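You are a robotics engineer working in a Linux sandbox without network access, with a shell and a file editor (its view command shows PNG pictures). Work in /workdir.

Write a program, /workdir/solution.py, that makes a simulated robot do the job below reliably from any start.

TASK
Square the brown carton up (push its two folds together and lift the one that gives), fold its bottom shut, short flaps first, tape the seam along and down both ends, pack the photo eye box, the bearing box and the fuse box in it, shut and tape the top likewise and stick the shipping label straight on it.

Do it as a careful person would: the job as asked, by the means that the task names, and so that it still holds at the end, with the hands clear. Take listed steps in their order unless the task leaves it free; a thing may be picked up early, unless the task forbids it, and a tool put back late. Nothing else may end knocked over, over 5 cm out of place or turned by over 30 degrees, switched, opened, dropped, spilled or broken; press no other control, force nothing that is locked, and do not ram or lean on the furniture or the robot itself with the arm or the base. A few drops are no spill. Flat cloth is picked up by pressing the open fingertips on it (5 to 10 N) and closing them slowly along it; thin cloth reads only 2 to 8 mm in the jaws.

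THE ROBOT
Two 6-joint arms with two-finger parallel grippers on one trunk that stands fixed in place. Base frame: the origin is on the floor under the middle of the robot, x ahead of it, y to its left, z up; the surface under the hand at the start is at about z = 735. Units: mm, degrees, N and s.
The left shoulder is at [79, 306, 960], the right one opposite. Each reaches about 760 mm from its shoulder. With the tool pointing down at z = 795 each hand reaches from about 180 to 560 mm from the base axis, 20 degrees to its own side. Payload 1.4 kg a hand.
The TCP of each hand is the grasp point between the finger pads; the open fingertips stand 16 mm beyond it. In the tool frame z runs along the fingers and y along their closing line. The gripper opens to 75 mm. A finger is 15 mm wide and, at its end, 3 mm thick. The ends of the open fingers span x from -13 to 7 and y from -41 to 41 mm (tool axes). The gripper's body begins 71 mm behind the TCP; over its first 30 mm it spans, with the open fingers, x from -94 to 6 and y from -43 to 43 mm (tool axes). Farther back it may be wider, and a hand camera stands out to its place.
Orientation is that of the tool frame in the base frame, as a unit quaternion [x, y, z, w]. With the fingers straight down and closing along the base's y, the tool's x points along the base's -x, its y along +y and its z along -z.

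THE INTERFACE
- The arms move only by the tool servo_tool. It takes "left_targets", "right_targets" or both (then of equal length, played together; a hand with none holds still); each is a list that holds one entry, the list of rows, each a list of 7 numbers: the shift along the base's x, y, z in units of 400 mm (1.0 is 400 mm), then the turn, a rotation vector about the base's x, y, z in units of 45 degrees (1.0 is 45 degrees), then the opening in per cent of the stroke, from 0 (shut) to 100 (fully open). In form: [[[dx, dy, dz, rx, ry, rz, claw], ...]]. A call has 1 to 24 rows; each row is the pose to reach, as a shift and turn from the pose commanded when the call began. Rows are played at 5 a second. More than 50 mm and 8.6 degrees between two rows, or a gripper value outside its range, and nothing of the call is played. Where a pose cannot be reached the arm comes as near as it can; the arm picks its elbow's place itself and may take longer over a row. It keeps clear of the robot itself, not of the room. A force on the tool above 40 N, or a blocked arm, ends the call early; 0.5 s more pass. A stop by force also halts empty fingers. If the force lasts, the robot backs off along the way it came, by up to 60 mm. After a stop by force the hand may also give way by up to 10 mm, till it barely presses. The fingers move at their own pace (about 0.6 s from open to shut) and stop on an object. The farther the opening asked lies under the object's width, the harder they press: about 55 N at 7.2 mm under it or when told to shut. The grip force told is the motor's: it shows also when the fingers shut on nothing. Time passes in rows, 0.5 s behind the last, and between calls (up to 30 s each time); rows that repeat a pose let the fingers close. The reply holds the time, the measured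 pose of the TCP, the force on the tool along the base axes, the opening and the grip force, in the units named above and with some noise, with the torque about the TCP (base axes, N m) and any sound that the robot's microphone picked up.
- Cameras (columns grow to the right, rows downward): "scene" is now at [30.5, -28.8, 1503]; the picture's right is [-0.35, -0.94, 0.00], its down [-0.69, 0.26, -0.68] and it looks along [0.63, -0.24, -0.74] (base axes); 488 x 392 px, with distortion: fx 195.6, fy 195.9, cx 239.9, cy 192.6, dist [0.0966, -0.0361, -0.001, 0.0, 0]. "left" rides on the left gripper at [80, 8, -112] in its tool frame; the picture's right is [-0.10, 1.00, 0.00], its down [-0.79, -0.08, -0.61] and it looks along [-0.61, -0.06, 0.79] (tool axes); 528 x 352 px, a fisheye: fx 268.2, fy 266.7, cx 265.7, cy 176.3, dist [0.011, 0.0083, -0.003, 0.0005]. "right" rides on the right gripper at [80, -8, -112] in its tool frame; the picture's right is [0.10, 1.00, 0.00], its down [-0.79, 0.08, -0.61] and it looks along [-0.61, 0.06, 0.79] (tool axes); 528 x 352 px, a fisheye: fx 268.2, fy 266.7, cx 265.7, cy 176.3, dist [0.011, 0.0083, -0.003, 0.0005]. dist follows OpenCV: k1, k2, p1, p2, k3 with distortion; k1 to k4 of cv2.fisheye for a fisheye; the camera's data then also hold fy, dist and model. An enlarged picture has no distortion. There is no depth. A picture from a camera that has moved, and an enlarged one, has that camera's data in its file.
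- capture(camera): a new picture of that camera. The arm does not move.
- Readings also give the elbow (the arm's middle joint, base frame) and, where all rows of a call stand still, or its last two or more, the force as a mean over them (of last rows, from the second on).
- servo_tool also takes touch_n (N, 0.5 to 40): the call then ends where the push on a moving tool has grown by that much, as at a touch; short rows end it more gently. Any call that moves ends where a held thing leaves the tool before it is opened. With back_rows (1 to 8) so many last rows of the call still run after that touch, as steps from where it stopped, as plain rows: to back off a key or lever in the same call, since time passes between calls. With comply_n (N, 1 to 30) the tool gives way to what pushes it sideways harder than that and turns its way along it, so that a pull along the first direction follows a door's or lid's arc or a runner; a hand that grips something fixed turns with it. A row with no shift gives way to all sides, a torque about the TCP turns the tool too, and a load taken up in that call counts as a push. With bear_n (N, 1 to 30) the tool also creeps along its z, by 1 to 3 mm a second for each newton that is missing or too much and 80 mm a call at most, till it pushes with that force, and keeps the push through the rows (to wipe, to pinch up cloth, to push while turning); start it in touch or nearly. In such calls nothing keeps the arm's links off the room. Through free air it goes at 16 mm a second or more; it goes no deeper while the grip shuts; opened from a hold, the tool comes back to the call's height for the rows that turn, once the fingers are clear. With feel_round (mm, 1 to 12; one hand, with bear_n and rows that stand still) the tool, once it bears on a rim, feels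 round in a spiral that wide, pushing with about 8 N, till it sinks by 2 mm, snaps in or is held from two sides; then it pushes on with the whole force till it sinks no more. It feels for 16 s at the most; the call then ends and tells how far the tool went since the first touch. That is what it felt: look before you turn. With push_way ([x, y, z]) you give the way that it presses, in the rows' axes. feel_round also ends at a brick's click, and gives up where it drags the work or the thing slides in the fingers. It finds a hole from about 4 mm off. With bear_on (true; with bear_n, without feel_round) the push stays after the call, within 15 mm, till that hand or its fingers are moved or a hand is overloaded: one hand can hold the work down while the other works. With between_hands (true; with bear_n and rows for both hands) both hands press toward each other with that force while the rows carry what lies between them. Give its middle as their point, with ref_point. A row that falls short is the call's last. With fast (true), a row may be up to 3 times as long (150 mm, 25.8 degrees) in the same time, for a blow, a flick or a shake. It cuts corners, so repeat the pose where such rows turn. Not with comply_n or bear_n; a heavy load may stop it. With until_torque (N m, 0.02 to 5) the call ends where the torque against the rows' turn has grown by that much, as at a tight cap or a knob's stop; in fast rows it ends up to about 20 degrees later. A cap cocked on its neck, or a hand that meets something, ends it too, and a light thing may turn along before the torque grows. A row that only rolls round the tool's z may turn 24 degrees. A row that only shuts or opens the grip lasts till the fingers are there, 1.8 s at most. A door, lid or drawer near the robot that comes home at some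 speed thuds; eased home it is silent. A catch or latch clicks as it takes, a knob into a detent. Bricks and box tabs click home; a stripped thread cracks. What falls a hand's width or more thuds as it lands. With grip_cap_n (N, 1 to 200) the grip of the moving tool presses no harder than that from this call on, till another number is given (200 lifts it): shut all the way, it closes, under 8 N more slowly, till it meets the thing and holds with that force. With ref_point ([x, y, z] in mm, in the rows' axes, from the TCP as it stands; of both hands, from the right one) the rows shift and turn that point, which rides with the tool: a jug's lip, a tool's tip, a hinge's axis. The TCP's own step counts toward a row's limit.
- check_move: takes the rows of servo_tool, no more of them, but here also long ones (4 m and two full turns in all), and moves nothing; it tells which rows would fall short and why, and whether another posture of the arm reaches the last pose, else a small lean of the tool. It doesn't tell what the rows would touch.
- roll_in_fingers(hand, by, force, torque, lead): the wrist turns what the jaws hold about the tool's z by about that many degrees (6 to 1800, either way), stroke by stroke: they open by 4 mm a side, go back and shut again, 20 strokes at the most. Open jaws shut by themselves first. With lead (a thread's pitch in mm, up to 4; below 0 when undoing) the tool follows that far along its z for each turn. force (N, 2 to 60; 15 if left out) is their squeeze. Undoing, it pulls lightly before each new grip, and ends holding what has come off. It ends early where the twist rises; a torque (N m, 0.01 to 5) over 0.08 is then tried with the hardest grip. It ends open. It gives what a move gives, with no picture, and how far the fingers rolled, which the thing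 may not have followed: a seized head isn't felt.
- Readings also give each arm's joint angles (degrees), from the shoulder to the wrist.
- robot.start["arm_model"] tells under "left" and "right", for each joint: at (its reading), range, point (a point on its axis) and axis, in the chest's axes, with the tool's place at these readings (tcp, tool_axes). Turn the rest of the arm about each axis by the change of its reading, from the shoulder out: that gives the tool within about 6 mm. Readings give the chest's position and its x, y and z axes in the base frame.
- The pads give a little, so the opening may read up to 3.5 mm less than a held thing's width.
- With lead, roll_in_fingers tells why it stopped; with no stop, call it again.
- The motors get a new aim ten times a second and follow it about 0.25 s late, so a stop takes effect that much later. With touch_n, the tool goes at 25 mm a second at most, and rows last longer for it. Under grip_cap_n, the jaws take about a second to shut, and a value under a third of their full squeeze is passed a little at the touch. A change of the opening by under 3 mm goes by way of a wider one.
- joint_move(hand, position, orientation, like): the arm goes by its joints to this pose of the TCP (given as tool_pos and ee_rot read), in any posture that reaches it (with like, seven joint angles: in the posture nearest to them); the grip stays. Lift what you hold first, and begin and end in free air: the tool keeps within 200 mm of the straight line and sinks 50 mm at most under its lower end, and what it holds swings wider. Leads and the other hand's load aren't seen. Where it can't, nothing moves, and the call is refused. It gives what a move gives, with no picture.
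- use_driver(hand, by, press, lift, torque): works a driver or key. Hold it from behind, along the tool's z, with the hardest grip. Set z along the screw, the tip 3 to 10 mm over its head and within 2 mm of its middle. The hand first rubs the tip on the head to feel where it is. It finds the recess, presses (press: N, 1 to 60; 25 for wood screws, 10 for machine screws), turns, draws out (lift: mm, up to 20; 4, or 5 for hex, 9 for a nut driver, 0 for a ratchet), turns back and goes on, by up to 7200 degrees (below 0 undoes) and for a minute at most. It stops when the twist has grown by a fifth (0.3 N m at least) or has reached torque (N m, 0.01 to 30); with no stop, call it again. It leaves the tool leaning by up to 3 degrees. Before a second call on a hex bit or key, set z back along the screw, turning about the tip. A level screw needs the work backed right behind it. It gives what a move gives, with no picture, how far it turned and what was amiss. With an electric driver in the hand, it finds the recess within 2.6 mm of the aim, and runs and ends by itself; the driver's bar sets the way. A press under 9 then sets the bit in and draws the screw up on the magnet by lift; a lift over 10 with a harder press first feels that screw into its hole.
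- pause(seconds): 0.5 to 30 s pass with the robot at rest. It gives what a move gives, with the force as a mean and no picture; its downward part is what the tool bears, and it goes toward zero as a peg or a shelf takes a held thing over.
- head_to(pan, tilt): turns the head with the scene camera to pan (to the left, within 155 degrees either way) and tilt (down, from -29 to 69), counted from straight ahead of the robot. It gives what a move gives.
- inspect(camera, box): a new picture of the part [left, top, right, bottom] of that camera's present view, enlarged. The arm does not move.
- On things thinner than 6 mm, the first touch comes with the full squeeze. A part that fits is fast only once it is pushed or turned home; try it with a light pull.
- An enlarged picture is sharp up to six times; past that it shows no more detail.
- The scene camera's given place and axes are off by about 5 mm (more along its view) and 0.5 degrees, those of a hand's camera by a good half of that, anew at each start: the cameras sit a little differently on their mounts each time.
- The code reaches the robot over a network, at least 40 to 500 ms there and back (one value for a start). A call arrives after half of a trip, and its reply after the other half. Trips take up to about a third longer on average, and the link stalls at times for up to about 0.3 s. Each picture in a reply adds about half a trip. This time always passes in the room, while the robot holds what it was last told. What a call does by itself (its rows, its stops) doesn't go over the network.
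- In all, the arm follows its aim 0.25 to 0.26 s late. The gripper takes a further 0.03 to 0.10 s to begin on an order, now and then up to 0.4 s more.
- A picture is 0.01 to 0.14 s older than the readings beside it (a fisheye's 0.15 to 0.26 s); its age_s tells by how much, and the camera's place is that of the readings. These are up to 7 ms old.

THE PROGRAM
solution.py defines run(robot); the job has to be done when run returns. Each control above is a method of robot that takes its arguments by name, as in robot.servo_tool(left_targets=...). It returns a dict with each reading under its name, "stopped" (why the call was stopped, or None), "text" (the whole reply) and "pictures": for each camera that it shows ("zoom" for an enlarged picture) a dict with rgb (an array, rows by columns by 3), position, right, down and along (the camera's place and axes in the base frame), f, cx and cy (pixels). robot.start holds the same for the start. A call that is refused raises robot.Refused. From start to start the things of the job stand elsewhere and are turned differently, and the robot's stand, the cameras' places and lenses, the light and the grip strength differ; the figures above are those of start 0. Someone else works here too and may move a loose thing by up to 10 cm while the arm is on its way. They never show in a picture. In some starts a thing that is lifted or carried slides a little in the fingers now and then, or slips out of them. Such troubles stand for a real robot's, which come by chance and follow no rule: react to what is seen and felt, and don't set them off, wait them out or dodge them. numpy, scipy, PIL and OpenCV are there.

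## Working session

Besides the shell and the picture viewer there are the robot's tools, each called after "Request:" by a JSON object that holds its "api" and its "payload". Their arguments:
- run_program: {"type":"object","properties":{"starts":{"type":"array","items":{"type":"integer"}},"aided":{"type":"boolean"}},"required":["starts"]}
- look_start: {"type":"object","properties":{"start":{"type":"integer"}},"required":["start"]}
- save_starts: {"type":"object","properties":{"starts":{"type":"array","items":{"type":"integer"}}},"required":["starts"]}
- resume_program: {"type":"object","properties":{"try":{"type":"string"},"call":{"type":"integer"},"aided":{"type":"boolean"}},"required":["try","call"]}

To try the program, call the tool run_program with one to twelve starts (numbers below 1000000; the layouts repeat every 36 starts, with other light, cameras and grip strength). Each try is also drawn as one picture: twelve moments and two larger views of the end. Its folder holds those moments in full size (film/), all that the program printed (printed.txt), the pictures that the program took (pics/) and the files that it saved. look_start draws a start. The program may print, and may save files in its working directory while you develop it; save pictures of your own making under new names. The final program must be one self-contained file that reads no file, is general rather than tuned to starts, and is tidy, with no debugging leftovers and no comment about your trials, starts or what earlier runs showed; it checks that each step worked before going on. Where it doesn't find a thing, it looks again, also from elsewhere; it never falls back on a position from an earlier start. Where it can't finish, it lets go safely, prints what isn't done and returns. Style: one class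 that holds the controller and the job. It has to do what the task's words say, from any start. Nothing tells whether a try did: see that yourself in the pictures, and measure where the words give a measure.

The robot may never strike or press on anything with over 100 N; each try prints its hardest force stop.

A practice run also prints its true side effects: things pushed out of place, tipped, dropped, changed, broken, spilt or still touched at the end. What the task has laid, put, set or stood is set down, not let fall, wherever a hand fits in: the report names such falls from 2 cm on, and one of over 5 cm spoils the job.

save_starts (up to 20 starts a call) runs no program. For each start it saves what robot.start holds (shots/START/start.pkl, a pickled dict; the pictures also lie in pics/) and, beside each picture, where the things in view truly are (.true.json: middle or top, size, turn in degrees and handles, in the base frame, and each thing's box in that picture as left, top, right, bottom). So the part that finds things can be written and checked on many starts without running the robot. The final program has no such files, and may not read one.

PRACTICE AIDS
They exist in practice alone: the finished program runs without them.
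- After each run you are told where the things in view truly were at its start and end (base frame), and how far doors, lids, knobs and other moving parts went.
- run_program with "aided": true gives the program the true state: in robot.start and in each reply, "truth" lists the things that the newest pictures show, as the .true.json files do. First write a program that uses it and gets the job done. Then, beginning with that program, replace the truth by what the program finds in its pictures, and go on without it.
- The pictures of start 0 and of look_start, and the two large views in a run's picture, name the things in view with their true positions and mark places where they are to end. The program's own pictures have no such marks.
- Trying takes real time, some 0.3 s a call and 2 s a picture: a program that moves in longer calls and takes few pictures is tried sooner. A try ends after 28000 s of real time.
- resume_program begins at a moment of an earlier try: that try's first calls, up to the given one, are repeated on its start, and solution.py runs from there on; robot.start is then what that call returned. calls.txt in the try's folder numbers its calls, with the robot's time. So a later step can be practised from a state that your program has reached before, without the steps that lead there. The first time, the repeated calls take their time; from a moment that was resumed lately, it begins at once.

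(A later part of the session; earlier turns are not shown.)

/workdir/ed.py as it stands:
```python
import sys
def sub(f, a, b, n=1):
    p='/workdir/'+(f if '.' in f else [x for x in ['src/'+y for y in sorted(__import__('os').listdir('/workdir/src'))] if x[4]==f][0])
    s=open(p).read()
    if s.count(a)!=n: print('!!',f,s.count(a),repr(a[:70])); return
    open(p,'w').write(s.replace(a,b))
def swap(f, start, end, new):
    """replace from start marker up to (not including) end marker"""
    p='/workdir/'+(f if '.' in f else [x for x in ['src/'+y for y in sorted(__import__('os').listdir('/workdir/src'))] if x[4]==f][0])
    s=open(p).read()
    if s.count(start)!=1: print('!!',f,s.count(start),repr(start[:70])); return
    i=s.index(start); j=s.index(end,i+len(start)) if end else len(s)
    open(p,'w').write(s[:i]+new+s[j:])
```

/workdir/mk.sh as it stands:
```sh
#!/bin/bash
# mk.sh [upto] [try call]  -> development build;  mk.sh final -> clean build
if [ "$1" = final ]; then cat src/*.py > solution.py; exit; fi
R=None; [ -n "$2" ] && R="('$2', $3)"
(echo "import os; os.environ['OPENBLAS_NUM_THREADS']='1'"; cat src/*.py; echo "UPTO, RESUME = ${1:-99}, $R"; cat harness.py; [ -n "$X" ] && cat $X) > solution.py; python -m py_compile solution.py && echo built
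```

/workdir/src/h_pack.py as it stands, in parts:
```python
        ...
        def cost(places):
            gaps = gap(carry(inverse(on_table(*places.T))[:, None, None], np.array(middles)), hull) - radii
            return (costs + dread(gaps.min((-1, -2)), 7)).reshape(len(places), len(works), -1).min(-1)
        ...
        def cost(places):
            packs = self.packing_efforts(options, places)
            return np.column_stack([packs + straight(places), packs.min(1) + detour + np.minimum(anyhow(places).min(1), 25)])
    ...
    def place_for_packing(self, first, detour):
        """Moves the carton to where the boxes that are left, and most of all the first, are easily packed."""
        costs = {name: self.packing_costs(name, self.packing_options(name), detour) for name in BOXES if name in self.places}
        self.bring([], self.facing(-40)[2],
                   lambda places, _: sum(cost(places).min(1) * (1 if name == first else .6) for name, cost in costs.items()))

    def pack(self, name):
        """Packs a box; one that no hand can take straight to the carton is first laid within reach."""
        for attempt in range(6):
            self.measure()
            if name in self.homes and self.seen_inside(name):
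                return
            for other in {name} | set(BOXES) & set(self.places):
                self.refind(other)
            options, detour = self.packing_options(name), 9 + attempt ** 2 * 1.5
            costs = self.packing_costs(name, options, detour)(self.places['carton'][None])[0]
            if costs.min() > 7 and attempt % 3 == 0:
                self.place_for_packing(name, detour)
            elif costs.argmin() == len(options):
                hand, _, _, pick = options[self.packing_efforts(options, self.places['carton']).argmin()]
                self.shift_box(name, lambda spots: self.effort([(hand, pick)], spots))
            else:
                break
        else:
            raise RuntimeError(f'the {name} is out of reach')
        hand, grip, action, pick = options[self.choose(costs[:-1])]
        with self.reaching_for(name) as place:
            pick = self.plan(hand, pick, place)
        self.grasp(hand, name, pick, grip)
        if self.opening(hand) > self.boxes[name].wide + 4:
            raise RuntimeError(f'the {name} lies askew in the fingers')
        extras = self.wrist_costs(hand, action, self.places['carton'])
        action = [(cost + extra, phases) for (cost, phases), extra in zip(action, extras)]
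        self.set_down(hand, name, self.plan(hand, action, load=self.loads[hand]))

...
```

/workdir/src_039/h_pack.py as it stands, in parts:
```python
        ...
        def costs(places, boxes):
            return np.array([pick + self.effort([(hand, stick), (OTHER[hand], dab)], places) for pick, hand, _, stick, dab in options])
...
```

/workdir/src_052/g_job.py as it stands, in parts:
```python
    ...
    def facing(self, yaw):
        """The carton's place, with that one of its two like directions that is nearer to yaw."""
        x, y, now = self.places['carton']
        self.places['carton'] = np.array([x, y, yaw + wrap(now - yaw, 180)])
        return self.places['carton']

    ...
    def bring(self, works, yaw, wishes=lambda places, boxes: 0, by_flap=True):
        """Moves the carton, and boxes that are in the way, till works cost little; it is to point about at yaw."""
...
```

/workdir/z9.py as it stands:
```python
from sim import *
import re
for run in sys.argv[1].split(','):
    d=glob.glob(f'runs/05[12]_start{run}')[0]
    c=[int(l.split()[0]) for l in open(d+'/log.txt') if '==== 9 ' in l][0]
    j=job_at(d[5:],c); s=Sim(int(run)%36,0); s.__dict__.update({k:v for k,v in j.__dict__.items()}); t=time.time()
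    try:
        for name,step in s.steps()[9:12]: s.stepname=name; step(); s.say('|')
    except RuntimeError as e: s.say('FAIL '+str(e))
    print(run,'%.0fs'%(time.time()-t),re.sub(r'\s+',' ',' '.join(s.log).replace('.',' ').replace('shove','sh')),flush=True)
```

```bash
cd /workdir && python - <<'E'
from ed import *
swap('h',"        self.bring([], self.facing(-40)[2],","    def pack(self, name):","""        shares = {name: 1 if name == first else .6 for name in costs}
        self.bring([], 10, lambda places, _: sum(shares[name] * cost(places).min(1) for name, cost in costs.items()))

""")
E
grep -n "facing" src/*.py | cut -c1-120
(timeout 570 python z9.py 34,76,3,43,114 > s1.txt 2>&1; timeout 400 python sim.py "[34,18]" -1 >> s1.txt 2>&1 &) & timeout 570 python sim.py "[4,6,19,30]" -1 > s2.txt 2>&1; sleep 20; cat s1.txt s2.txt | sed 's/  */ /g'
```

```text
src/g_job.py:147:    def facing(self, yaw):
src/g_job.py:349:        self.facing(0)
src/g_job.py:358:        self.facing(-90)
src/g_job.py:407:        self.facing(0)
src/h_pack.py:111:        self.facing(0)
34 22s r1 drag [ 509 -307 50 ] BOX photo [464 4 -39 ] r0 r4 r q6=-49 gap=26 | BOX beari [465 54 18 ] r0 r11 r q6=-44 gap=15 | BOX fuse [468 79 39 ] r0 r1 r q6=-50 gap=62 |
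76 25s l1 r0 sh78 [474 61 17 ] l0 l6 l q6=-45 gap=35 | l1 drag [495 8 42 ] BOX beari [464 208 -54 ] l0 l3 l q6=104 gap=47 | r1 drag [ 500 -178 39 ] BOX fuse [ 460 61 -113 ] r0 r1 r q6=-26 gap=65 |
3 19s l1 r1 sh78 [ 425 -101 23 ] BOX photo [ 367 65 -381 ] r1 r3 r q6=3 gap=43 | l0 l3 l q6=106 gap=51 | BOX fuse [379 137 32 ] r0 r1 r q6=-1 gap=58 |
43 17s PUSH photo [-130 -5 0 ] BOX photo [442 276 2 ] BOX photo [299 98 36 ] r0 r3 r q6=23 gap=48 | l0 l8 l q6=-49 gap=19 | l0 l2 l q6=-54 gap=60 |
114 15s l1 r1 sh78 [449 -85 27 ] BOX photo [397 84 -18 ] r2 r3 r q6=1 gap=43 | l0 l3 l q6=105 gap=51 | l0 l3 l q6=-72 gap=61 |
34 square the carton up 26.2s BOX fuse [671. 236. -4.] BOX beari [439. 257. 27.] BOX photo [693. 125. -13.] l1 r0 slide [486. -52. -90.] l2 r4
34 pack the photo eye box 25.7s l0 r1 shove78 [499. -48. 30.] BOX photo [ 419. 74. -127.] BOX photo [427. 67. 53.] l1 r1 shove78 [494. -71. 29.] r18 r5 r q6=1 gap=54
34 pack the bearing box 0.4s l0 l6 l q6=107 gap=53
34 pack the fuse box 4.0s BOX fuse [443. 92. 14.] r1 r3 r q6=-4 gap=59
34 done worst 18 pack the photo eye box rows 1966
18 pack the photo eye box 15.5s l1 r1 shove78 [448. -97. 26.] BOX photo [399. 85. -20.] r0 r3 r q6=3 gap=43
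18 pack the bearing box 0.4s l0 l4 l q6=107 gap=51
18 pack the fuse box 0.4s l0 l3 l q6=-70 gap=62
18 done worst 6 square the carton up rows 1608
 4 fold the long flaps an 7.7s r3 TOW! [ 491. -580. 24.] r1 drag [ 461. -106. -1.] l3 l1 l1 r1 r7 r7
 4 pack the photo eye box 12.3s l1 r1 shove78 [481. -75. 27.] BOX photo [ 490. -283. 16.] r0 r3 r q6=2 gap=43
 4 pack the bearing box 5.0s BOX beari [464. 157. -60.] l0 l4 l q6=108 gap=53
 4 pack the fuse box 5.8s l0 r4 shove78 [ 498. -130. 27.] BOX fuse [458. 84. 20.] r0 r1 r q6=-9 gap=60
 4 put the tape gun back 0.2s r3 TOW! [ 626. -616. 25.]
4 done worst 7 square the carton up rows 1911
 6 square the carton up 27.2s BOX photo [661. 313. -0.] BOX fuse [387. 337. 49.] BOX beari [550. 326. 2.] l0 r0 slide [462. -27. -95.] l1 r1
 6 pack the photo eye box 13.8s l0 r1 shove78 [450. -69. 32.] BOX photo [386. 105. -17.] r1 r3 r q6=-0 gap=42
 6 pack the bearing box 0.3s l0 l3 l q6=104 gap=47
 6 pack the fuse box 0.4s l0 l2 l q6=-74 gap=48
6 done worst 4 fold the long flaps an rows 1675
19 square the carton up 49.1s PUSH fuse [-2. 90. 0.] BOX fuse [508. 137. 91.] BOX fuse [646. 193. -24.] BOX photo [456. 300. 16.] l1 r1 slide [ 452. -171. -27.] l0 r0 slide [426. -83. -67.] l0 r0 slide [411. -32. -90.] l2 r2
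19 pack the photo eye box 15.8s l0 r1 shove78 [439. -97. 28.] BOX photo [398. 86. -18.] r1 r3 r q6=1 gap=43
19 pack the bearing box 0.3s l0 l3 l q6=105 gap=47
19 pack the fuse box 4.9s BOX fuse [409. 120. 18.] r0 r1 r q6=-3 gap=58
19 done worst 5 fold the long flaps an rows 1705
30 pack the photo eye box 13.5s l0 r1 shove78 [453. -88. 27.] BOX photo [403. 91. 343.] r1 r3 r q6=2 gap=43
30 pack the bearing box 0.4s l0 l3 l q6=106 gap=51
30 pack the fuse box 0.4s l0 l3 l q6=-71 gap=61
30 done worst 7 square the carton up rows 1563
```

```bash
cd /workdir && ./mk.sh && rm -rf src_053 && cp -r src src_053
```

```text
built
```

Request:
{"api": "run_program", "payload": {"starts": [132,129,73,80,34,76,28,29,30,31,33,35], "aided": true}}

```text
start 132: the program ran to its end; ended at 1025 s after 424 calls; force stops 0; side effects: none; picture: runs/053_start132/film.png
truly, at the start (base frame, mm): brown carton middle [514.0, -95.0, 737.0], turned -91.0 degrees; photo eye box middle [476.0, 108.0, 754.0], turned 100.0 degrees; brown carton inside top [469.0, -94.0, 813.0], turned -91.0 degrees; bearing box middle [322.0, 187.0, 750.0], turned -112.0 degrees; fuse box middle [296.0, -79.0, 748.0], turned -109.0 degrees; shipping label middle [584.0, 168.0, 810.0], turned -84.0 degrees; brown carton front bottom flap middle [425.0, -94.0, 737.0], turned to 0.0 degrees (shut 90.0, open 0.0); brown carton left bottom flap middle [430.0, -59.0, 743.0], turned to 0.0 degrees (shut 90.0, open 0.0); brown carton back bottom flap middle [423.0, -244.0, 746.0], turned to 0.0 degrees (shut 90.0, open 0.0); brown carton left wall middle [515.0, -60.0, 743.0], turned to 2.0 degrees (shut 90.0, open 0.0); brown carton back wall middle [512.0, -245.0, 746.0], turned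 to 178.0 degrees (shut 90.0, open 0.0); brown carton left top flap middle [600.0, -61.0, 743.0], turned to 0.0 degrees (shut 90.0, open 0.0); brown carton front top flap middle [603.0, -96.0, 737.0], turned to 0.0 degrees (shut 90.0, open 0.0)
truly, at the end (base frame, mm): brown carton middle [379.0, 22.0, 787.0], turned 19.0 degrees; fuse box middle [452.0, -66.0, 755.0], turned 17.0 degrees; shipping label middle [415.0, -78.0, 840.0], turned -71.0 degrees
truly, parts that move: brown carton front bottom flap turns from 90 (shut) to 0 (open) degrees: 0 at the start, -0.1 to 90.4 on the way, 90 at the end; brown carton left bottom flap turns from 90 (shut) to 0 (open) degrees: 0 at the start, 0 to 156.8 on the way, 89.7 at the end; brown carton back bottom flap turns from 90 (shut) to 0 (open) degrees: 0 at the start, 0 to 90.5 on the way, 90 at the end; brown carton left wall turns from 90 (shut) to 0 (open) degrees: 2 at the start, 2 to 135 on the way, 87.8 at the end; brown carton back wall turns from 90 (shut) to 0 (open) degrees: 178 at the start, 45 to 178 on the way, 92.2 at the end; brown carton left top flap turns from 90 (shut) to 0 (open) degrees: 0 at the start, -1.5 to 155.2 on the way, 93.1 at the end; brown carton front top flap turns from 90 (shut) to 0 (open) degrees: 0 at the start, -3.4 to 90.3 on the way, 90.3 at the end; brown carton back top flap turns from 90 (shut) to 0 (open) degrees: 0 at the start, -0.4 to 90.4 on the way, 90.2 at the end

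start 129: the program ran to its end; ended at 1191 s after 464 calls; force stops 0; side effects: none; picture: runs/053_start129/film.png
truly, at the start (base frame, mm): brown carton middle [305.0, -122.0, 737.0], turned -74.0 degrees; photo eye box middle [284.0, 66.0, 754.0], turned -25.0 degrees; brown carton inside top [262.0, -134.0, 813.0], turned -74.0 degrees; bearing box middle [384.0, 169.0, 750.0], turned -49.0 degrees; fuse box middle [444.0, 310.0, 748.0], turned -36.0 degrees; shipping label middle [527.0, 55.0, 810.0], turned -65.0 degrees; brown carton left wall middle [295.0, -89.0, 743.0], turned to 2.0 degrees (shut 90.0, open 0.0); brown carton front bottom flap middle [219.0, -146.0, 737.0], turned to 0.0 degrees (shut 90.0, open 0.0); brown carton left bottom flap middle [213.0, -112.0, 743.0], turned to 0.0 degrees (shut 90.0, open 0.0); brown carton back wall middle [345.0, -267.0, 746.0], turned to 178.0 degrees (shut 90.0, open 0.0); brown carton back bottom flap middle [260.0, -291.0, 746.0], turned to 0.0 degrees (shut 90.0, open 0.0); brown carton left top flap middle [377.0, -66.0, 743.0], turned to 0.0 degrees (shut 90.0, open 0.0); brown carton front top flap middle [390.0, -98.0, 737.0], turned to 0.0 degrees (shut 90.0, open 0.0); brown carton back top flap middle [431.0, -243.0, 746.0], turned to 0.0 degrees (shut 90.0, open 0.0); label feeder middle [551.0, 66.0, 772.0], turned -65.0 degrees; red tape gun middle [397.0, -477.0, 764.0], turned 1.0 degrees
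truly, at the end (base frame, mm): brown carton middle [369.0, -187.0, 861.0], turned -5.0 degrees; photo eye box middle [255.0, 350.0, 754.0], turned -29.0 degrees; brown carton inside top [375.0, -111.0, 906.0], turned -5.0 degrees; bearing box middle [562.0, 219.0, 750.0], turned -165.0 degrees; fuse box middle [444.0, 310.0, 748.0], turned -36.0 degrees; shipping label middle [527.0, 55.0, 810.0], turned -65.0 degrees; red tape gun middle [406.0, -471.0, 764.0], turned 4.0 degrees
truly, parts that move: brown carton left wall turns from 90 (shut) to 0 (open) degrees: 2 at the start, 2 to 135 on the way, 87.4 at the end; brown carton front bottom flap turns from 90 (shut) to 0 (open) degrees: 0 at the start, 0 to 90.5 on the way, 88.4 at the end; brown carton left bottom flap turns from 90 (shut) to 0 (open) degrees: 0 at the start, 0 to 157.7 on the way, 94.8 at the end; brown carton back wall turns from 90 (shut) to 0 (open) degrees: 178 at the start, 45 to 178 on the way, 92.6 at the end; brown carton back bottom flap turns from 90 (shut) to 0 (open) degrees: 0 at the start, -1.5 to 90.4 on the way, 90.3 at the end; brown carton left top flap turns from 90 (shut) to 0 (open) degrees: 0 at the start, 0 to 1.2 on the way, 0.8 at the end; brown carton front top flap turns from 90 (shut) to 0 (open) degrees: 0 at the start, -0.1 to 4 on the way, 0.8 at the end; brown carton back top flap turns from 90 (shut) to 0 (open) degrees: 0 at the start, -2.3 to 3.5 on the way, 0.6 at the end
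Stopped: the left hand has slipped off the carton. Not done: fold the long flaps and tape the seam of the bottom; lay it on end; set it upright; pack the photo eye box; pack the bearing box; pack the fuse box; fold the short flaps of the top; fold the long flaps and tape the seam of the top; put the tape gun back; lay the label on; press the label on

start 73: the program ran to its end; ended at 1181 s after 462 calls; force stops 0; side effects: none; picture: runs/053_start73/film.png
truly, at the start (base frame, mm): brown carton middle [337.0, -237.0, 737.0], turned -68.0 degrees; photo eye box middle [316.0, 56.0, 754.0], turned -19.0 degrees; brown carton inside top [296.0, -254.0, 813.0], turned -68.0 degrees; bearing box middle [434.0, 218.0, 750.0], turned 107.0 degrees; fuse box middle [563.0, -106.0, 748.0], turned -180.0 degrees; shipping label middle [568.0, 33.0, 810.0], turned -68.0 degrees; brown carton left bottom flap middle [245.0, -236.0, 743.0], turned to 0.0 degrees (shut 90.0, open 0.0); brown carton left wall middle [324.0, -204.0, 743.0], turned to 2.0 degrees (shut 90.0, open 0.0); brown carton front bottom flap middle [255.0, -270.0, 737.0], turned to 0.0 degrees (shut 90.0, open 0.0); brown carton left top flap middle [403.0, -172.0, 743.0], turned to 0.0 degrees (shut 90.0, open 0.0); brown carton back bottom flap middle [312.0, -409.0, 746.0], turned to 0.0 degrees (shut 90.0, open 0.0); brown carton front top flap middle [420.0, -203.0, 737.0], turned to 0.0 degrees (shut 90.0, open 0.0); brown carton back wall middle [394.0, -375.0, 746.0], turned to 178.0 degrees (shut 90.0, open 0.0); brown carton back top flap middle [476.0, -342.0, 746.0], turned to 0.0 degrees (shut 90.0, open 0.0); carton leaflet middle [652.0, -434.0, 868.0],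 turned -89.0 degrees; red tape gun middle [371.0, -626.0, 764.0], turned 3.0 degrees
truly, at the end (base frame, mm): brown carton middle [439.0, -62.0, 787.0], turned 4.0 degrees; bearing box middle [413.0, -178.0, 757.0], turned 92.0 degrees; fuse box middle [484.0, -165.0, 755.0], turned -175.0 degrees; shipping label middle [440.0, -111.0, 840.0], turned -86.0 degrees; red tape gun middle [373.0, -632.0, 764.0], turned 3.0 degrees
truly, parts that move: brown carton left bottom flap turns from 90 (shut) to 0 (open) degrees: 0 at the start, 0 to 164.7 on the way, 89.7 at the end; brown carton left wall turns from 90 (shut) to 0 (open) degrees: 2 at the start, 2 to 135 on the way, 87.6 at the end; brown carton front bottom flap turns from 90 (shut) to 0 (open) degrees: 0 at the start, -0.3 to 90.4 on the way, 90 at the end; brown carton left top flap turns from 90 (shut) to 0 (open) degrees: 0 at the start, 0 to 155.1 on the way, 93.4 at the end; brown carton back bottom flap turns from 90 (shut) to 0 (open) degrees: 0 at the start, -1.5 to 90.4 on the way, 90 at the end; brown carton front top flap turns from 90 (shut) to 0 (open) degrees: 0 at the start, -5.9 to 90.4 on the way, 90.4 at the end; brown carton back wall turns from 90 (shut) to 0 (open) degrees: 178 at the start, 45 to 178 on the way, 92.4 at the end; brown carton back top flap turns from 90 (shut) to 0 (open) degrees: 0 at the start, -0.1 to 90.4 on the way, 90.1 at the end

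start 80: the program ran to its end; ended at 1032 s after 409 calls; force stops 2, the hardest at 42 N; side effects: none; picture: runs/053_start80/film.png
truly, at the start (base frame, mm): brown carton middle [326.0, -247.0, 737.0], turned -104.0 degrees; photo eye box middle [265.0, 48.0, 754.0], turned -20.0 degrees; brown carton inside top [283.0, -236.0, 813.0], turned -104.0 degrees; bearing box middle [407.0, 243.0, 750.0], turned 147.0 degrees; fuse box middle [385.0, 72.0, 748.0], turned 4.0 degrees; shipping label middle [557.0, 89.0, 810.0], turned -69.0 degrees; brown carton left wall middle [335.0, -213.0, 743.0], turned to 2.0 degrees (shut 90.0, open 0.0); brown carton left bottom flap middle [253.0, -192.0, 743.0], turned to 0.0 degrees (shut 90.0, open 0.0); brown carton left top flap middle [417.0, -235.0, 743.0], turned to 0.0 degrees (shut 90.0, open 0.0); brown carton front bottom flap middle [240.0, -225.0, 737.0], turned to 0.0 degrees (shut 90.0, open 0.0); brown carton front top flap middle [412.0, -270.0, 737.0], turned to 0.0 degrees (shut 90.0, open 0.0); brown carton back wall middle [289.0, -393.0, 746.0], turned to 178.0 degrees (shut 90.0, open 0.0); brown carton back bottom flap middle [203.0, -370.0, 746.0], turned to 0.0 degrees (shut 90.0, open 0.0); brown carton back top flap middle [375.0, -415.0, 746.0], turned to 0.0 degrees (shut 90.0, open 0.0); carton leaflet middle [656.0, -249.0, 868.0], turned -90.0 degrees; red tape gun middle [451.0, -537.0, 764.0], turned 0.0 degrees
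truly, at the end (base frame, mm): brown carton middle [469.0, -7.0, 787.0], turned -86.0 degrees; bearing box middle [432.0, -38.0, 756.0], turned -177.0 degrees; fuse box middle [421.0, 24.0, 755.0], turned 93.0 degrees; shipping label middle [557.0, 89.0, 810.0], turned -69.0 degrees
truly, parts that move: brown carton left wall turns from 90 (shut) to 0 (open) degrees: 2 at the start, 2 to 135 on the way, 91.4 at the end; brown carton left bottom flap turns from 90 (shut) to 0 (open) degrees: 0 at the start, 0 to 159.7 on the way, 89.7 at the end; brown carton left top flap turns from 90 (shut) to 0 (open) degrees: 0 at the start, 0 to 4.9 on the way, 1.5 at the end; brown carton front bottom flap turns from 90 (shut) to 0 (open) degrees: 0 at the start, -1.4 to 90.6 on the way, 90 at the end; brown carton front top flap turns from 90 (shut) to 0 (open) degrees: 0 at the start, -0.2 to 15.5 on the way, 5.7 at the end; brown carton back wall turns from 90 (shut) to 0 (open) degrees: 178 at the start, 45 to 178 on the way, 88.6 at the end; brown carton back bottom flap turns from 90 (shut) to 0 (open) degrees: 0 at the start, -1.5 to 90.5 on the way, 90 at the end; brown carton back top flap turns from 90 (shut) to 0 (open) degrees: 0 at the start, -5.2 to 10.2 on the way, -1.2 at the end
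Stopped: stopped in row 13 (right hand): the force on the tool passed its limit at 42 N (the readings are from after the stop); the commanded pose is now the measured one. Not done: fold the short flaps of the top; fold the long flaps and tape the seam of the top; put the tape gun back; lay the label on; press the label on

start 34: the program ran to its end; ended at 1724 s after 889 calls; force stops 0; side effects: none; picture: runs/053_start34/film.png
truly, at the start (base frame, mm): photo eye box middle [428.0, -16.0, 754.0], turned 96.0 degrees; brown carton inside top [490.0, -225.0, 813.0], turned -105.0 degrees; bearing box middle [478.0, 148.0, 750.0], turned -20.0 degrees; fuse box middle [516.0, 15.0, 748.0], turned -83.0 degrees; shipping label middle [745.0, -81.0, 810.0], turned -57.0 degrees; brown carton back bottom flap middle [408.0, -358.0, 746.0], turned to 0.0 degrees (shut 90.0, open 0.0); brown carton front bottom flap middle [447.0, -213.0, 737.0], turned to 0.0 degrees (shut 90.0, open 0.0); brown carton left bottom flap middle [460.0, -180.0, 743.0], turned to 0.0 degrees (shut 90.0, open 0.0); brown carton right bottom flap middle [402.0, -393.0, 739.0], turned to -0.0 degrees (shut 90.0, open 0.0); brown carton back wall middle [494.0, -381.0, 746.0], turned to 178.0 degrees (shut 90.0, open 0.0); brown carton left wall middle [542.0, -203.0, 743.0], turned to 2.0 degrees (shut 90.0, open 0.0); brown carton back top flap middle [579.0, -405.0, 746.0], turned to 0.0 degrees (shut 90.0, open 0.0); brown carton left top flap middle [624.0, -225.0, 743.0], turned to 0.0 degrees (shut 90.0, open 0.0); brown carton front top flap middle [618.0, -260.0, 737.0], turned to 0.0 degrees (shut 90.0, open 0.0)
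truly, at the end (base frame, mm): brown carton middle [488.0, 12.0, 787.0], turned 180.0 degrees; fuse box middle [516.0, 60.0, 754.0], turned 0.0 degrees; shipping label middle [483.0, 124.0, 840.0], turned -90.0 degrees
truly, parts that move: brown carton back bottom flap turns from 90 (shut) to 0 (open) degrees: 0 at the start, -1.5 to 90.4 on the way, 90 at the end; brown carton front bottom flap turns from 90 (shut) to 0 (open) degrees: 0 at the start, 0 to 90.4 on the way, 90 at the end; brown carton left bottom flap turns from 90 (shut) to 0 (open) degrees: 0 at the start, 0 to 158.5 on the way, 89.7 at the end; brown carton right bottom flap turns from 90 (shut) to 0 (open) degrees: -0 at the start, -0 to 155 on the way, 89.7 at the end; brown carton back wall turns from 90 (shut) to 0 (open) degrees: 178 at the start, 45 to 178 on the way, 92.6 at the end; brown carton left wall turns from 90 (shut) to 0 (open) degrees: 2 at the start, 2 to 135 on the way, 87.4 at the end; brown carton back top flap turns from 90 (shut) to 0 (open) degrees: 0 at the start, -1.9 to 90.4 on the way, 90.2 at the end; brown carton left top flap turns from 90 (shut) to 0 (open) degrees: 0 at the start, 0 to 156.5 on the way, 93.5 at the end

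start 76: the program ran to its end; ended at 1615 s after 748 calls; force stops 0; side effects: none; picture: runs/053_start76/film.png
truly, at the start (base frame, mm): brown carton middle [483.0, -238.0, 737.0], turned -92.0 degrees; photo eye box middle [459.0, -36.0, 754.0], turned 130.0 degrees; brown carton inside top [438.0, -236.0, 813.0], turned -92.0 degrees; bearing box middle [617.0, 7.0, 750.0], turned -5.0 degrees; fuse box middle [641.0, 113.0, 748.0], turned 56.0 degrees; shipping label middle [745.0, -105.0, 810.0], turned -71.0 degrees; brown carton front bottom flap middle [394.0, -234.0, 737.0], turned to 0.0 degrees (shut 90.0, open 0.0); brown carton left bottom flap middle [399.0, -200.0, 743.0], turned to 0.0 degrees (shut 90.0, open 0.0); brown carton back bottom flap middle [388.0, -384.0, 746.0], turned to 0.0 degrees (shut 90.0, open 0.0); brown carton left wall middle [484.0, -203.0, 743.0], turned to 2.0 degrees (shut 90.0, open 0.0); brown carton back wall middle [477.0, -388.0, 746.0], turned to 178.0 degrees (shut 90.0, open 0.0); brown carton left top flap middle [569.0, -206.0, 743.0], turned to 0.0 degrees (shut 90.0, open 0.0); brown carton front top flap middle [572.0, -241.0, 737.0], turned to 0.0 degrees (shut 90.0, open 0.0); brown carton back top flap middle [566.0, -391.0, 746.0], turned to 0.0 degrees (shut 90.0, open 0.0)
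truly, at the end (base frame, mm): brown carton middle [477.0, 146.0, 787.0], turned 0.0 degrees; fuse box middle [514.0, 37.0, 755.0], turned -180.0 degrees; shipping label middle [478.0, 101.0, 840.0], turned -90.0 degrees
truly, parts that move: brown carton front bottom flap turns from 90 (shut) to 0 (open) degrees: 0 at the start, -0.5 to 90.4 on the way, 90 at the end; brown carton left bottom flap turns from 90 (shut) to 0 (open) degrees: 0 at the start, 0 to 155.7 on the way, 89.7 at the end; brown carton back bottom flap turns from 90 (shut) to 0 (open) degrees: 0 at the start, 0 to 90.4 on the way, 90 at the end; brown carton left wall turns from 90 (shut) to 0 (open) degrees: 2 at the start, 2 to 135 on the way, 87.4 at the end; brown carton back wall turns from 90 (shut) to 0 (open) degrees: 178 at the start, 45 to 178 on the way, 92.6 at the end; brown carton left top flap turns from 90 (shut) to 0 (open) degrees: 0 at the start, -1.1 to 152.3 on the way, 92.3 at the end; brown carton front top flap turns from 90 (shut) to 0 (open) degrees: 0 at the start, -2 to 90.4 on the way, 90.3 at the end; brown carton back top flap turns from 90 (shut) to 0 (open) degrees: 0 at the start, -0.7 to 90.4 on the way, 90.1 at the end

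start 28: the program ran to its end; ended at 1539 s after 667 calls; force stops 0; side effects: none; picture: runs/053_start28/film.png
truly, at the start (base frame, mm): brown carton middle [411.0, -125.0, 737.0], turned -90.0 degrees; photo eye box middle [493.0, 99.0, 754.0], turned -95.0 degrees; brown carton inside top [366.0, -125.0, 813.0], turned -90.0 degrees; bearing box middle [540.0, 239.0, 750.0], turned 59.0 degrees; fuse box middle [364.0, 247.0, 748.0], turned 115.0 degrees; shipping label middle [586.0, 125.0, 810.0], turned -90.0 degrees; brown carton left bottom flap middle [326.0, -90.0, 743.0], turned to 0.0 degrees (shut 90.0, open 0.0); brown carton front bottom flap middle [322.0, -125.0, 737.0], turned to 0.0 degrees (shut 90.0, open 0.0); brown carton left wall middle [411.0, -90.0, 743.0], turned to 2.0 degrees (shut 90.0, open 0.0); brown carton back bottom flap middle [322.0, -275.0, 746.0], turned to 0.0 degrees (shut 90.0, open 0.0); brown carton left top flap middle [496.0, -90.0, 743.0], turned to 0.0 degrees (shut 90.0, open 0.0); brown carton back wall middle [411.0, -275.0, 746.0], turned to 178.0 degrees (shut 90.0, open 0.0); brown carton front top flap middle [500.0, -125.0, 737.0], turned to 0.0 degrees (shut 90.0, open 0.0); brown carton back top flap middle [500.0, -275.0, 746.0], turned to 0.0 degrees (shut 90.0, open 0.0); label feeder middle [612.0, 125.0, 772.0], turned -90.0 degrees
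truly, at the end (base frame, mm): brown carton middle [408.0, 13.0, 787.0], turned 15.0 degrees; fuse box middle [478.0, -84.0, 755.0], turned -165.0 degrees; shipping label middle [438.0, -89.0, 841.0], turned -75.0 degrees; red tape gun middle [431.0, -516.0, 764.0], turned 8.0 degrees
truly, parts that move: brown carton left bottom flap turns from 90 (shut) to 0 (open) degrees: 0 at the start, 0 to 157.4 on the way, 89.7 at the end; brown carton front bottom flap turns from 90 (shut) to 0 (open) degrees: 0 at the start, -0.1 to 90.5 on the way, 90 at the end; brown carton left wall turns from 90 (shut) to 0 (open) degrees: 2 at the start, 2 to 135 on the way, 88.4 at the end; brown carton back bottom flap turns from 90 (shut) to 0 (open) degrees: 0 at the start, -1 to 90.6 on the way, 90 at the end; brown carton left top flap turns from 90 (shut) to 0 (open) degrees: 0 at the start, -1.2 to 144.5 on the way, 89.7 at the end; brown carton back wall turns from 90 (shut) to 0 (open) degrees: 178 at the start, 45 to 178 on the way, 91.6 at the end; brown carton front top flap turns from 90 (shut) to 0 (open) degrees: 0 at the start, -4.3 to 90.4 on the way, 90 at the end; brown carton back top flap turns from 90 (shut) to 0 (open) degrees: 0 at the start, -0.6 to 90.5 on the way, 89.3 at the end

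start 29: the program ran to its end; ended at 636 s after 359 calls; force stops 0; side effects: none; picture: runs/053_start29/film.png
truly, at the start (base frame, mm): brown carton middle [477.0, -256.0, 737.0], turned -107.0 degrees; photo eye box middle [439.0, -15.0, 754.0], turned -15.0 degrees; brown carton inside top [434.0, -243.0, 813.0], turned -107.0 degrees; bearing box middle [305.0, -9.0, 750.0], turned 137.0 degrees; fuse box middle [383.0, 87.0, 748.0], turned -5.0 degrees; shipping label middle [493.0, 109.0, 810.0], turned -73.0 degrees; brown carton back bottom flap middle [349.0, -373.0, 746.0], turned to 0.0 degrees (shut 90.0, open 0.0); brown carton front bottom flap middle [392.0, -230.0, 737.0], turned to 0.0 degrees (shut 90.0, open 0.0); brown carton left bottom flap middle [406.0, -197.0, 743.0], turned to 0.0 degrees (shut 90.0, open 0.0); brown carton back wall middle [434.0, -399.0, 746.0], turned to 178.0 degrees (shut 90.0, open 0.0); brown carton left wall middle [487.0, -222.0, 743.0], turned to 2.0 degrees (shut 90.0, open 0.0); brown carton back top flap middle [518.0, -425.0, 746.0], turned to 0.0 degrees (shut 90.0, open 0.0); brown carton front top flap middle [562.0, -281.0, 737.0], turned to 0.0 degrees (shut 90.0, open 0.0); brown carton left top flap middle [569.0, -247.0, 743.0], turned to 0.0 degrees (shut 90.0, open 0.0); label feeder middle [518.0, 117.0, 772.0], turned -73.0 degrees
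truly, at the end (base frame, mm): brown carton middle [424.0, -170.0, 861.0], turned 5.0 degrees; photo eye box middle [355.0, 198.0, 754.0], turned -31.0 degrees; brown carton inside top [417.0, -94.0, 906.0], turned 5.0 degrees; bearing box middle [428.0, 259.0, 750.0], turned 152.0 degrees; fuse box middle [383.0, 87.0, 748.0], turned -5.0 degrees; shipping label middle [493.0, 109.0, 810.0], turned -73.0 degrees
truly, parts that move: brown carton back bottom flap turns from 90 (shut) to 0 (open) degrees: 0 at the start, -0.4 to 90.3 on the way, 53.3 at the end; brown carton front bottom flap turns from 90 (shut) to 0 (open) degrees: 0 at the start, -1.4 to 90.5 on the way, 53.4 at the end; brown carton left bottom flap turns from 90 (shut) to 0 (open) degrees: 0 at the start, 0 to 157.4 on the way, 94.8 at the end; brown carton back wall turns from 90 (shut) to 0 (open) degrees: 178 at the start, 45 to 178 on the way, 92.6 at the end; brown carton left wall turns from 90 (shut) to 0 (open) degrees: 2 at the start, 2 to 135 on the way, 87.4 at the end; brown carton back top flap turns from 90 (shut) to 0 (open) degrees: 0 at the start, -1.9 to 1.3 on the way, -0.7 at the end; brown carton front top flap turns from 90 (shut) to 0 (open) degrees: 0 at the start, 0 to 3.2 on the way, 1.6 at the end; brown carton left top flap turns from 90 (shut) to 0 (open) degrees: 0 at the start, 0 to 0 on the way, -0 at the end
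Stopped: not found: tape gun. Not done: fold the long flaps and tape the seam of the bottom; lay it on end; set it upright; pack the photo eye box; pack the bearing box; pack the fuse box; fold the short flaps of the top; fold the long flaps and tape the seam of the top; put the tape gun back; lay the label on; press the label on

start 30: the program ran to its end; ended at 1341 s after 502 calls; force stops 0; side effects: none; picture: runs/053_start30/film.png
truly, at the start (base frame, mm): brown carton middle [511.0, -175.0, 737.0], turned -90.0 degrees; photo eye box middle [393.0, 127.0, 754.0], turned -2.0 degrees; brown carton inside top [466.0, -175.0, 813.0], turned -90.0 degrees; bearing box middle [473.0, 216.0, 750.0], turned -81.0 degrees; fuse box middle [506.0, 34.0, 748.0], turned -103.0 degrees; shipping label middle [686.0, 75.0, 810.0], turned -90.0 degrees; brown carton left bottom flap middle [426.0, -140.0, 743.0], turned to 0.0 degrees (shut 90.0, open 0.0); brown carton front bottom flap middle [422.0, -175.0, 737.0], turned to 0.0 degrees (shut 90.0, open 0.0); brown carton left wall middle [511.0, -140.0, 743.0], turned to 2.0 degrees (shut 90.0, open 0.0); brown carton back bottom flap middle [422.0, -325.0, 746.0], turned to 0.0 degrees (shut 90.0, open 0.0); brown carton back wall middle [511.0, -325.0, 746.0], turned to 178.0 degrees (shut 90.0, open 0.0); brown carton left top flap middle [596.0, -140.0, 743.0], turned to 0.0 degrees (shut 90.0, open 0.0); brown carton front top flap middle [600.0, -175.0, 737.0], turned to 0.0 degrees (shut 90.0, open 0.0); brown carton back top flap middle [600.0, -325.0, 746.0], turned to 0.0 degrees (shut 90.0, open 0.0)
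truly, at the end (base frame, mm): brown carton middle [429.0, -50.0, 787.0], turned 5.0 degrees; fuse box middle [477.0, -160.0, 755.0], turned -176.0 degrees; shipping label middle [437.0, -97.0, 840.0], turned -85.0 degrees
truly, parts that move: brown carton left bottom flap turns from 90 (shut) to 0 (open) degrees: 0 at the start, 0 to 158.1 on the way, 89.7 at the end; brown carton front bottom flap turns from 90 (shut) to 0 (open) degrees: 0 at the start, 0 to 90.4 on the way, 90 at the end; brown carton left wall turns from 90 (shut) to 0 (open) degrees: 2 at the start, 2 to 135 on the way, 87.5 at the end; brown carton back bottom flap turns from 90 (shut) to 0 (open) degrees: 0 at the start, -1.1 to 90.5 on the way, 90 at the end; brown carton back wall turns from 90 (shut) to 0 (open) degrees: 178 at the start, 45 to 178 on the way, 92.5 at the end; brown carton left top flap turns from 90 (shut) to 0 (open) degrees: 0 at the start, 0 to 154.8 on the way, 93 at the end; brown carton front top flap turns from 90 (shut) to 0 (open) degrees: 0 at the start, -3.1 to 90.4 on the way, 90.1 at the end; brown carton back top flap turns from 90 (shut) to 0 (open) degrees: 0 at the start, 0 to 90.4 on the way, 90.1 at the end

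start 31: the program ran to its end; ended at 1077 s after 443 calls; force stops 0; side effects: none; picture: runs/053_start31/film.png
truly, at the start (base frame, mm): brown carton middle [523.0, -149.0, 737.0], turned -111.0 degrees; photo eye box middle [456.0, 249.0, 754.0], turned -17.0 degrees; brown carton inside top [481.0, -133.0, 813.0], turned -111.0 degrees; bearing box middle [454.0, 43.0, 750.0], turned 4.0 degrees; fuse box middle [559.0, 256.0, 748.0], turned 169.0 degrees; shipping label middle [636.0, 125.0, 810.0], turned -90.0 degrees; brown carton back bottom flap middle [385.0, -256.0, 746.0], turned to 0.0 degrees (shut 90.0, open 0.0); brown carton front bottom flap middle [440.0, -116.0, 737.0], turned to 0.0 degrees (shut 90.0, open 0.0); brown carton left bottom flap middle [456.0, -85.0, 743.0], turned to 0.0 degrees (shut 90.0, open 0.0); brown carton right bottom flap middle [376.0, -290.0, 739.0], turned to -0.0 degrees (shut 90.0, open 0.0); brown carton back wall middle [468.0, -288.0, 746.0], turned to 178.0 degrees (shut 90.0, open 0.0); brown carton left wall middle [536.0, -116.0, 743.0], turned to 2.0 degrees (shut 90.0, open 0.0); brown carton back top flap middle [551.0, -321.0, 746.0], turned to 0.0 degrees (shut 90.0, open 0.0); brown carton front top flap middle [605.0, -181.0, 737.0], turned to 0.0 degrees (shut 90.0, open 0.0); brown carton left top flap middle [615.0, -147.0, 743.0], turned to 0.0 degrees (shut 90.0, open 0.0)
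truly, at the end (base frame, mm): brown carton middle [390.0, 11.0, 787.0], turned 15.0 degrees; fuse box middle [452.0, -84.0, 755.0], turned -166.0 degrees; shipping label middle [417.0, -93.0, 840.0], turned -76.0 degrees
truly, parts that move: brown carton back bottom flap turns from 90 (shut) to 0 (open) degrees: 0 at the start, 0 to 90.4 on the way, 90 at the end; brown carton front bottom flap turns from 90 (shut) to 0 (open) degrees: 0 at the start, -0.7 to 90.4 on the way, 90 at the end; brown carton left bottom flap turns from 90 (shut) to 0 (open) degrees: 0 at the start, 0 to 155.3 on the way, 89.7 at the end; brown carton right bottom flap turns from 90 (shut) to 0 (open) degrees: -0 at the start, -0 to 155.5 on the way, 89.7 at the end; brown carton back wall turns from 90 (shut) to 0 (open) degrees: 178 at the start, 45 to 178 on the way, 92.3 at the end; brown carton left wall turns from 90 (shut) to 0 (open) degrees: 2 at the start, 2 to 135 on the way, 87.7 at the end; brown carton back top flap turns from 90 (shut) to 0 (open) degrees: 0 at the start, -0.1 to 90.4 on the way, 90.2 at the end; brown carton front top flap turns from 90 (shut) to 0 (open) degrees: 0 at the start, -1.9 to 90.3 on the way, 90.2 at the end

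start 33: the program ran to its end; ended at 1044 s after 434 calls; force stops 0; side effects: none; picture: runs/053_start33/film.png
truly, at the start (base frame, mm): brown carton middle [446.0, -234.0, 737.0], turned -108.0 degrees; photo eye box middle [330.0, 77.0, 754.0], turned 103.0 degrees; brown carton inside top [403.0, -220.0, 813.0], turned -108.0 degrees; bearing box middle [380.0, -28.0, 750.0], turned -84.0 degrees; fuse box middle [473.0, 114.0, 748.0], turned 157.0 degrees; shipping label middle [617.0, 17.0, 810.0], turned -100.0 degrees; brown carton front bottom flap middle [361.0, -207.0, 737.0], turned to 0.0 degrees (shut 90.0, open 0.0); brown carton back bottom flap middle [315.0, -349.0, 746.0], turned to 0.0 degrees (shut 90.0, open 0.0); brown carton left bottom flap middle [376.0, -174.0, 743.0], turned to 0.0 degrees (shut 90.0, open 0.0); brown carton back wall middle [399.0, -377.0, 746.0], turned to 178.0 degrees (shut 90.0, open 0.0); brown carton left wall middle [456.0, -200.0, 743.0], turned to 2.0 degrees (shut 90.0, open 0.0); brown carton left top flap middle [537.0, -227.0, 743.0], turned to 0.0 degrees (shut 90.0, open 0.0); brown carton front top flap middle [530.0, -261.0, 737.0], turned to 0.0 degrees (shut 90.0, open 0.0); brown carton back top flap middle [484.0, -404.0, 746.0], turned to 0.0 degrees (shut 90.0, open 0.0); label feeder middle [642.0, 12.0, 772.0], turned -100.0 degrees
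truly, at the end (base frame, mm): brown carton middle [415.0, -71.0, 787.0], turned 18.0 degrees; fuse box middle [488.0, -160.0, 755.0], turned -163.0 degrees; shipping label middle [431.0, -114.0, 840.0], turned -72.0 degrees
truly, parts that move: brown carton front bottom flap turns from 90 (shut) to 0 (open) degrees: 0 at the start, 0 to 90.4 on the way, 90 at the end; brown carton back bottom flap turns from 90 (shut) to 0 (open) degrees: 0 at the start, -1.5 to 90.4 on the way, 90 at the end; brown carton left bottom flap turns from 90 (shut) to 0 (open) degrees: 0 at the start, 0 to 159.6 on the way, 89.7 at the end; brown carton back wall turns from 90 (shut) to 0 (open) degrees: 178 at the start, 45 to 178 on the way, 92.4 at the end; brown carton left wall turns from 90 (shut) to 0 (open) degrees: 2 at the start, 2 to 135 on the way, 87.6 at the end; brown carton left top flap turns from 90 (shut) to 0 (open) degrees: 0 at the start, 0 to 155.3 on the way, 93.1 at the end; brown carton front top flap turns from 90 (shut) to 0 (open) degrees: 0 at the start, -3.7 to 90.4 on the way, 90.3 at the end; brown carton back top flap turns from 90 (shut) to 0 (open) degrees: 0 at the start, -0.3 to 90.5 on the way, 90.1 at the end

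start 35: the program ran to its end; ended at 1176 s after 488 calls; force stops 0; side effects: none; picture: runs/053_start35/film.png
truly, at the start (base frame, mm): brown carton middle [420.0, -218.0, 737.0], turned -85.0 degrees; photo eye box middle [444.0, 181.0, 754.0], turned 35.0 degrees; brown carton inside top [376.0, -222.0, 813.0], turned -85.0 degrees; bearing box middle [487.0, -38.0, 750.0], turned -170.0 degrees; fuse box middle [401.0, -25.0, 748.0], turned 1.0 degrees; shipping label middle [649.0, 47.0, 810.0], turned -119.0 degrees; brown carton left bottom flap middle [333.0, -190.0, 743.0], turned to 0.0 degrees (shut 90.0, open 0.0); brown carton front bottom flap middle [332.0, -226.0, 737.0], turned to 0.0 degrees (shut 90.0, open 0.0); brown carton left wall middle [417.0, -183.0, 743.0], turned to 2.0 degrees (shut 90.0, open 0.0); brown carton back bottom flap middle [344.0, -375.0, 746.0], turned to 0.0 degrees (shut 90.0, open 0.0); brown carton back wall middle [432.0, -368.0, 746.0], turned to 178.0 degrees (shut 90.0, open 0.0); brown carton left top flap middle [502.0, -176.0, 743.0], turned to 0.0 degrees (shut 90.0, open 0.0); brown carton front top flap middle [509.0, -211.0, 737.0], turned to 0.0 degrees (shut 90.0, open 0.0); brown carton back top flap middle [521.0, -360.0, 746.0], turned to 0.0 degrees (shut 90.0, open 0.0)
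truly, at the end (base frame, mm): brown carton middle [397.0, 6.0, 787.0], turned 15.0 degrees; fuse box middle [461.0, -87.0, 755.0], turned 14.0 degrees; shipping label middle [425.0, -102.0, 840.0], turned -76.0 degrees
truly, parts that move: brown carton left bottom flap turns from 90 (shut) to 0 (open) degrees: 0 at the start, 0 to 155.8 on the way, 89.7 at the end; brown carton front bottom flap turns from 90 (shut) to 0 (open) degrees: 0 at the start, 0 to 90.4 on the way, 90 at the end; brown carton left wall turns from 90 (shut) to 0 (open) degrees: 2 at the start, 2 to 135 on the way, 87.5 at the end; brown carton back bottom flap turns from 90 (shut) to 0 (open) degrees: 0 at the start, 0 to 90.4 on the way, 90 at the end; brown carton back wall turns from 90 (shut) to 0 (open) degrees: 178 at the start, 45 to 178 on the way, 92.5 at the end; brown carton left top flap turns from 90 (shut) to 0 (open) degrees: 0 at the start, -1.5 to 157.6 on the way, 93.7 at the end; brown carton front top flap turns from 90 (shut) to 0 (open) degrees: 0 at the start, -2.6 to 90.4 on the way, 90.3 at the end; brown carton back top flap turns from 90 (shut) to 0 (open) degrees: 0 at the start, 0 to 90.4 on the way, 90.2 at the end
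```

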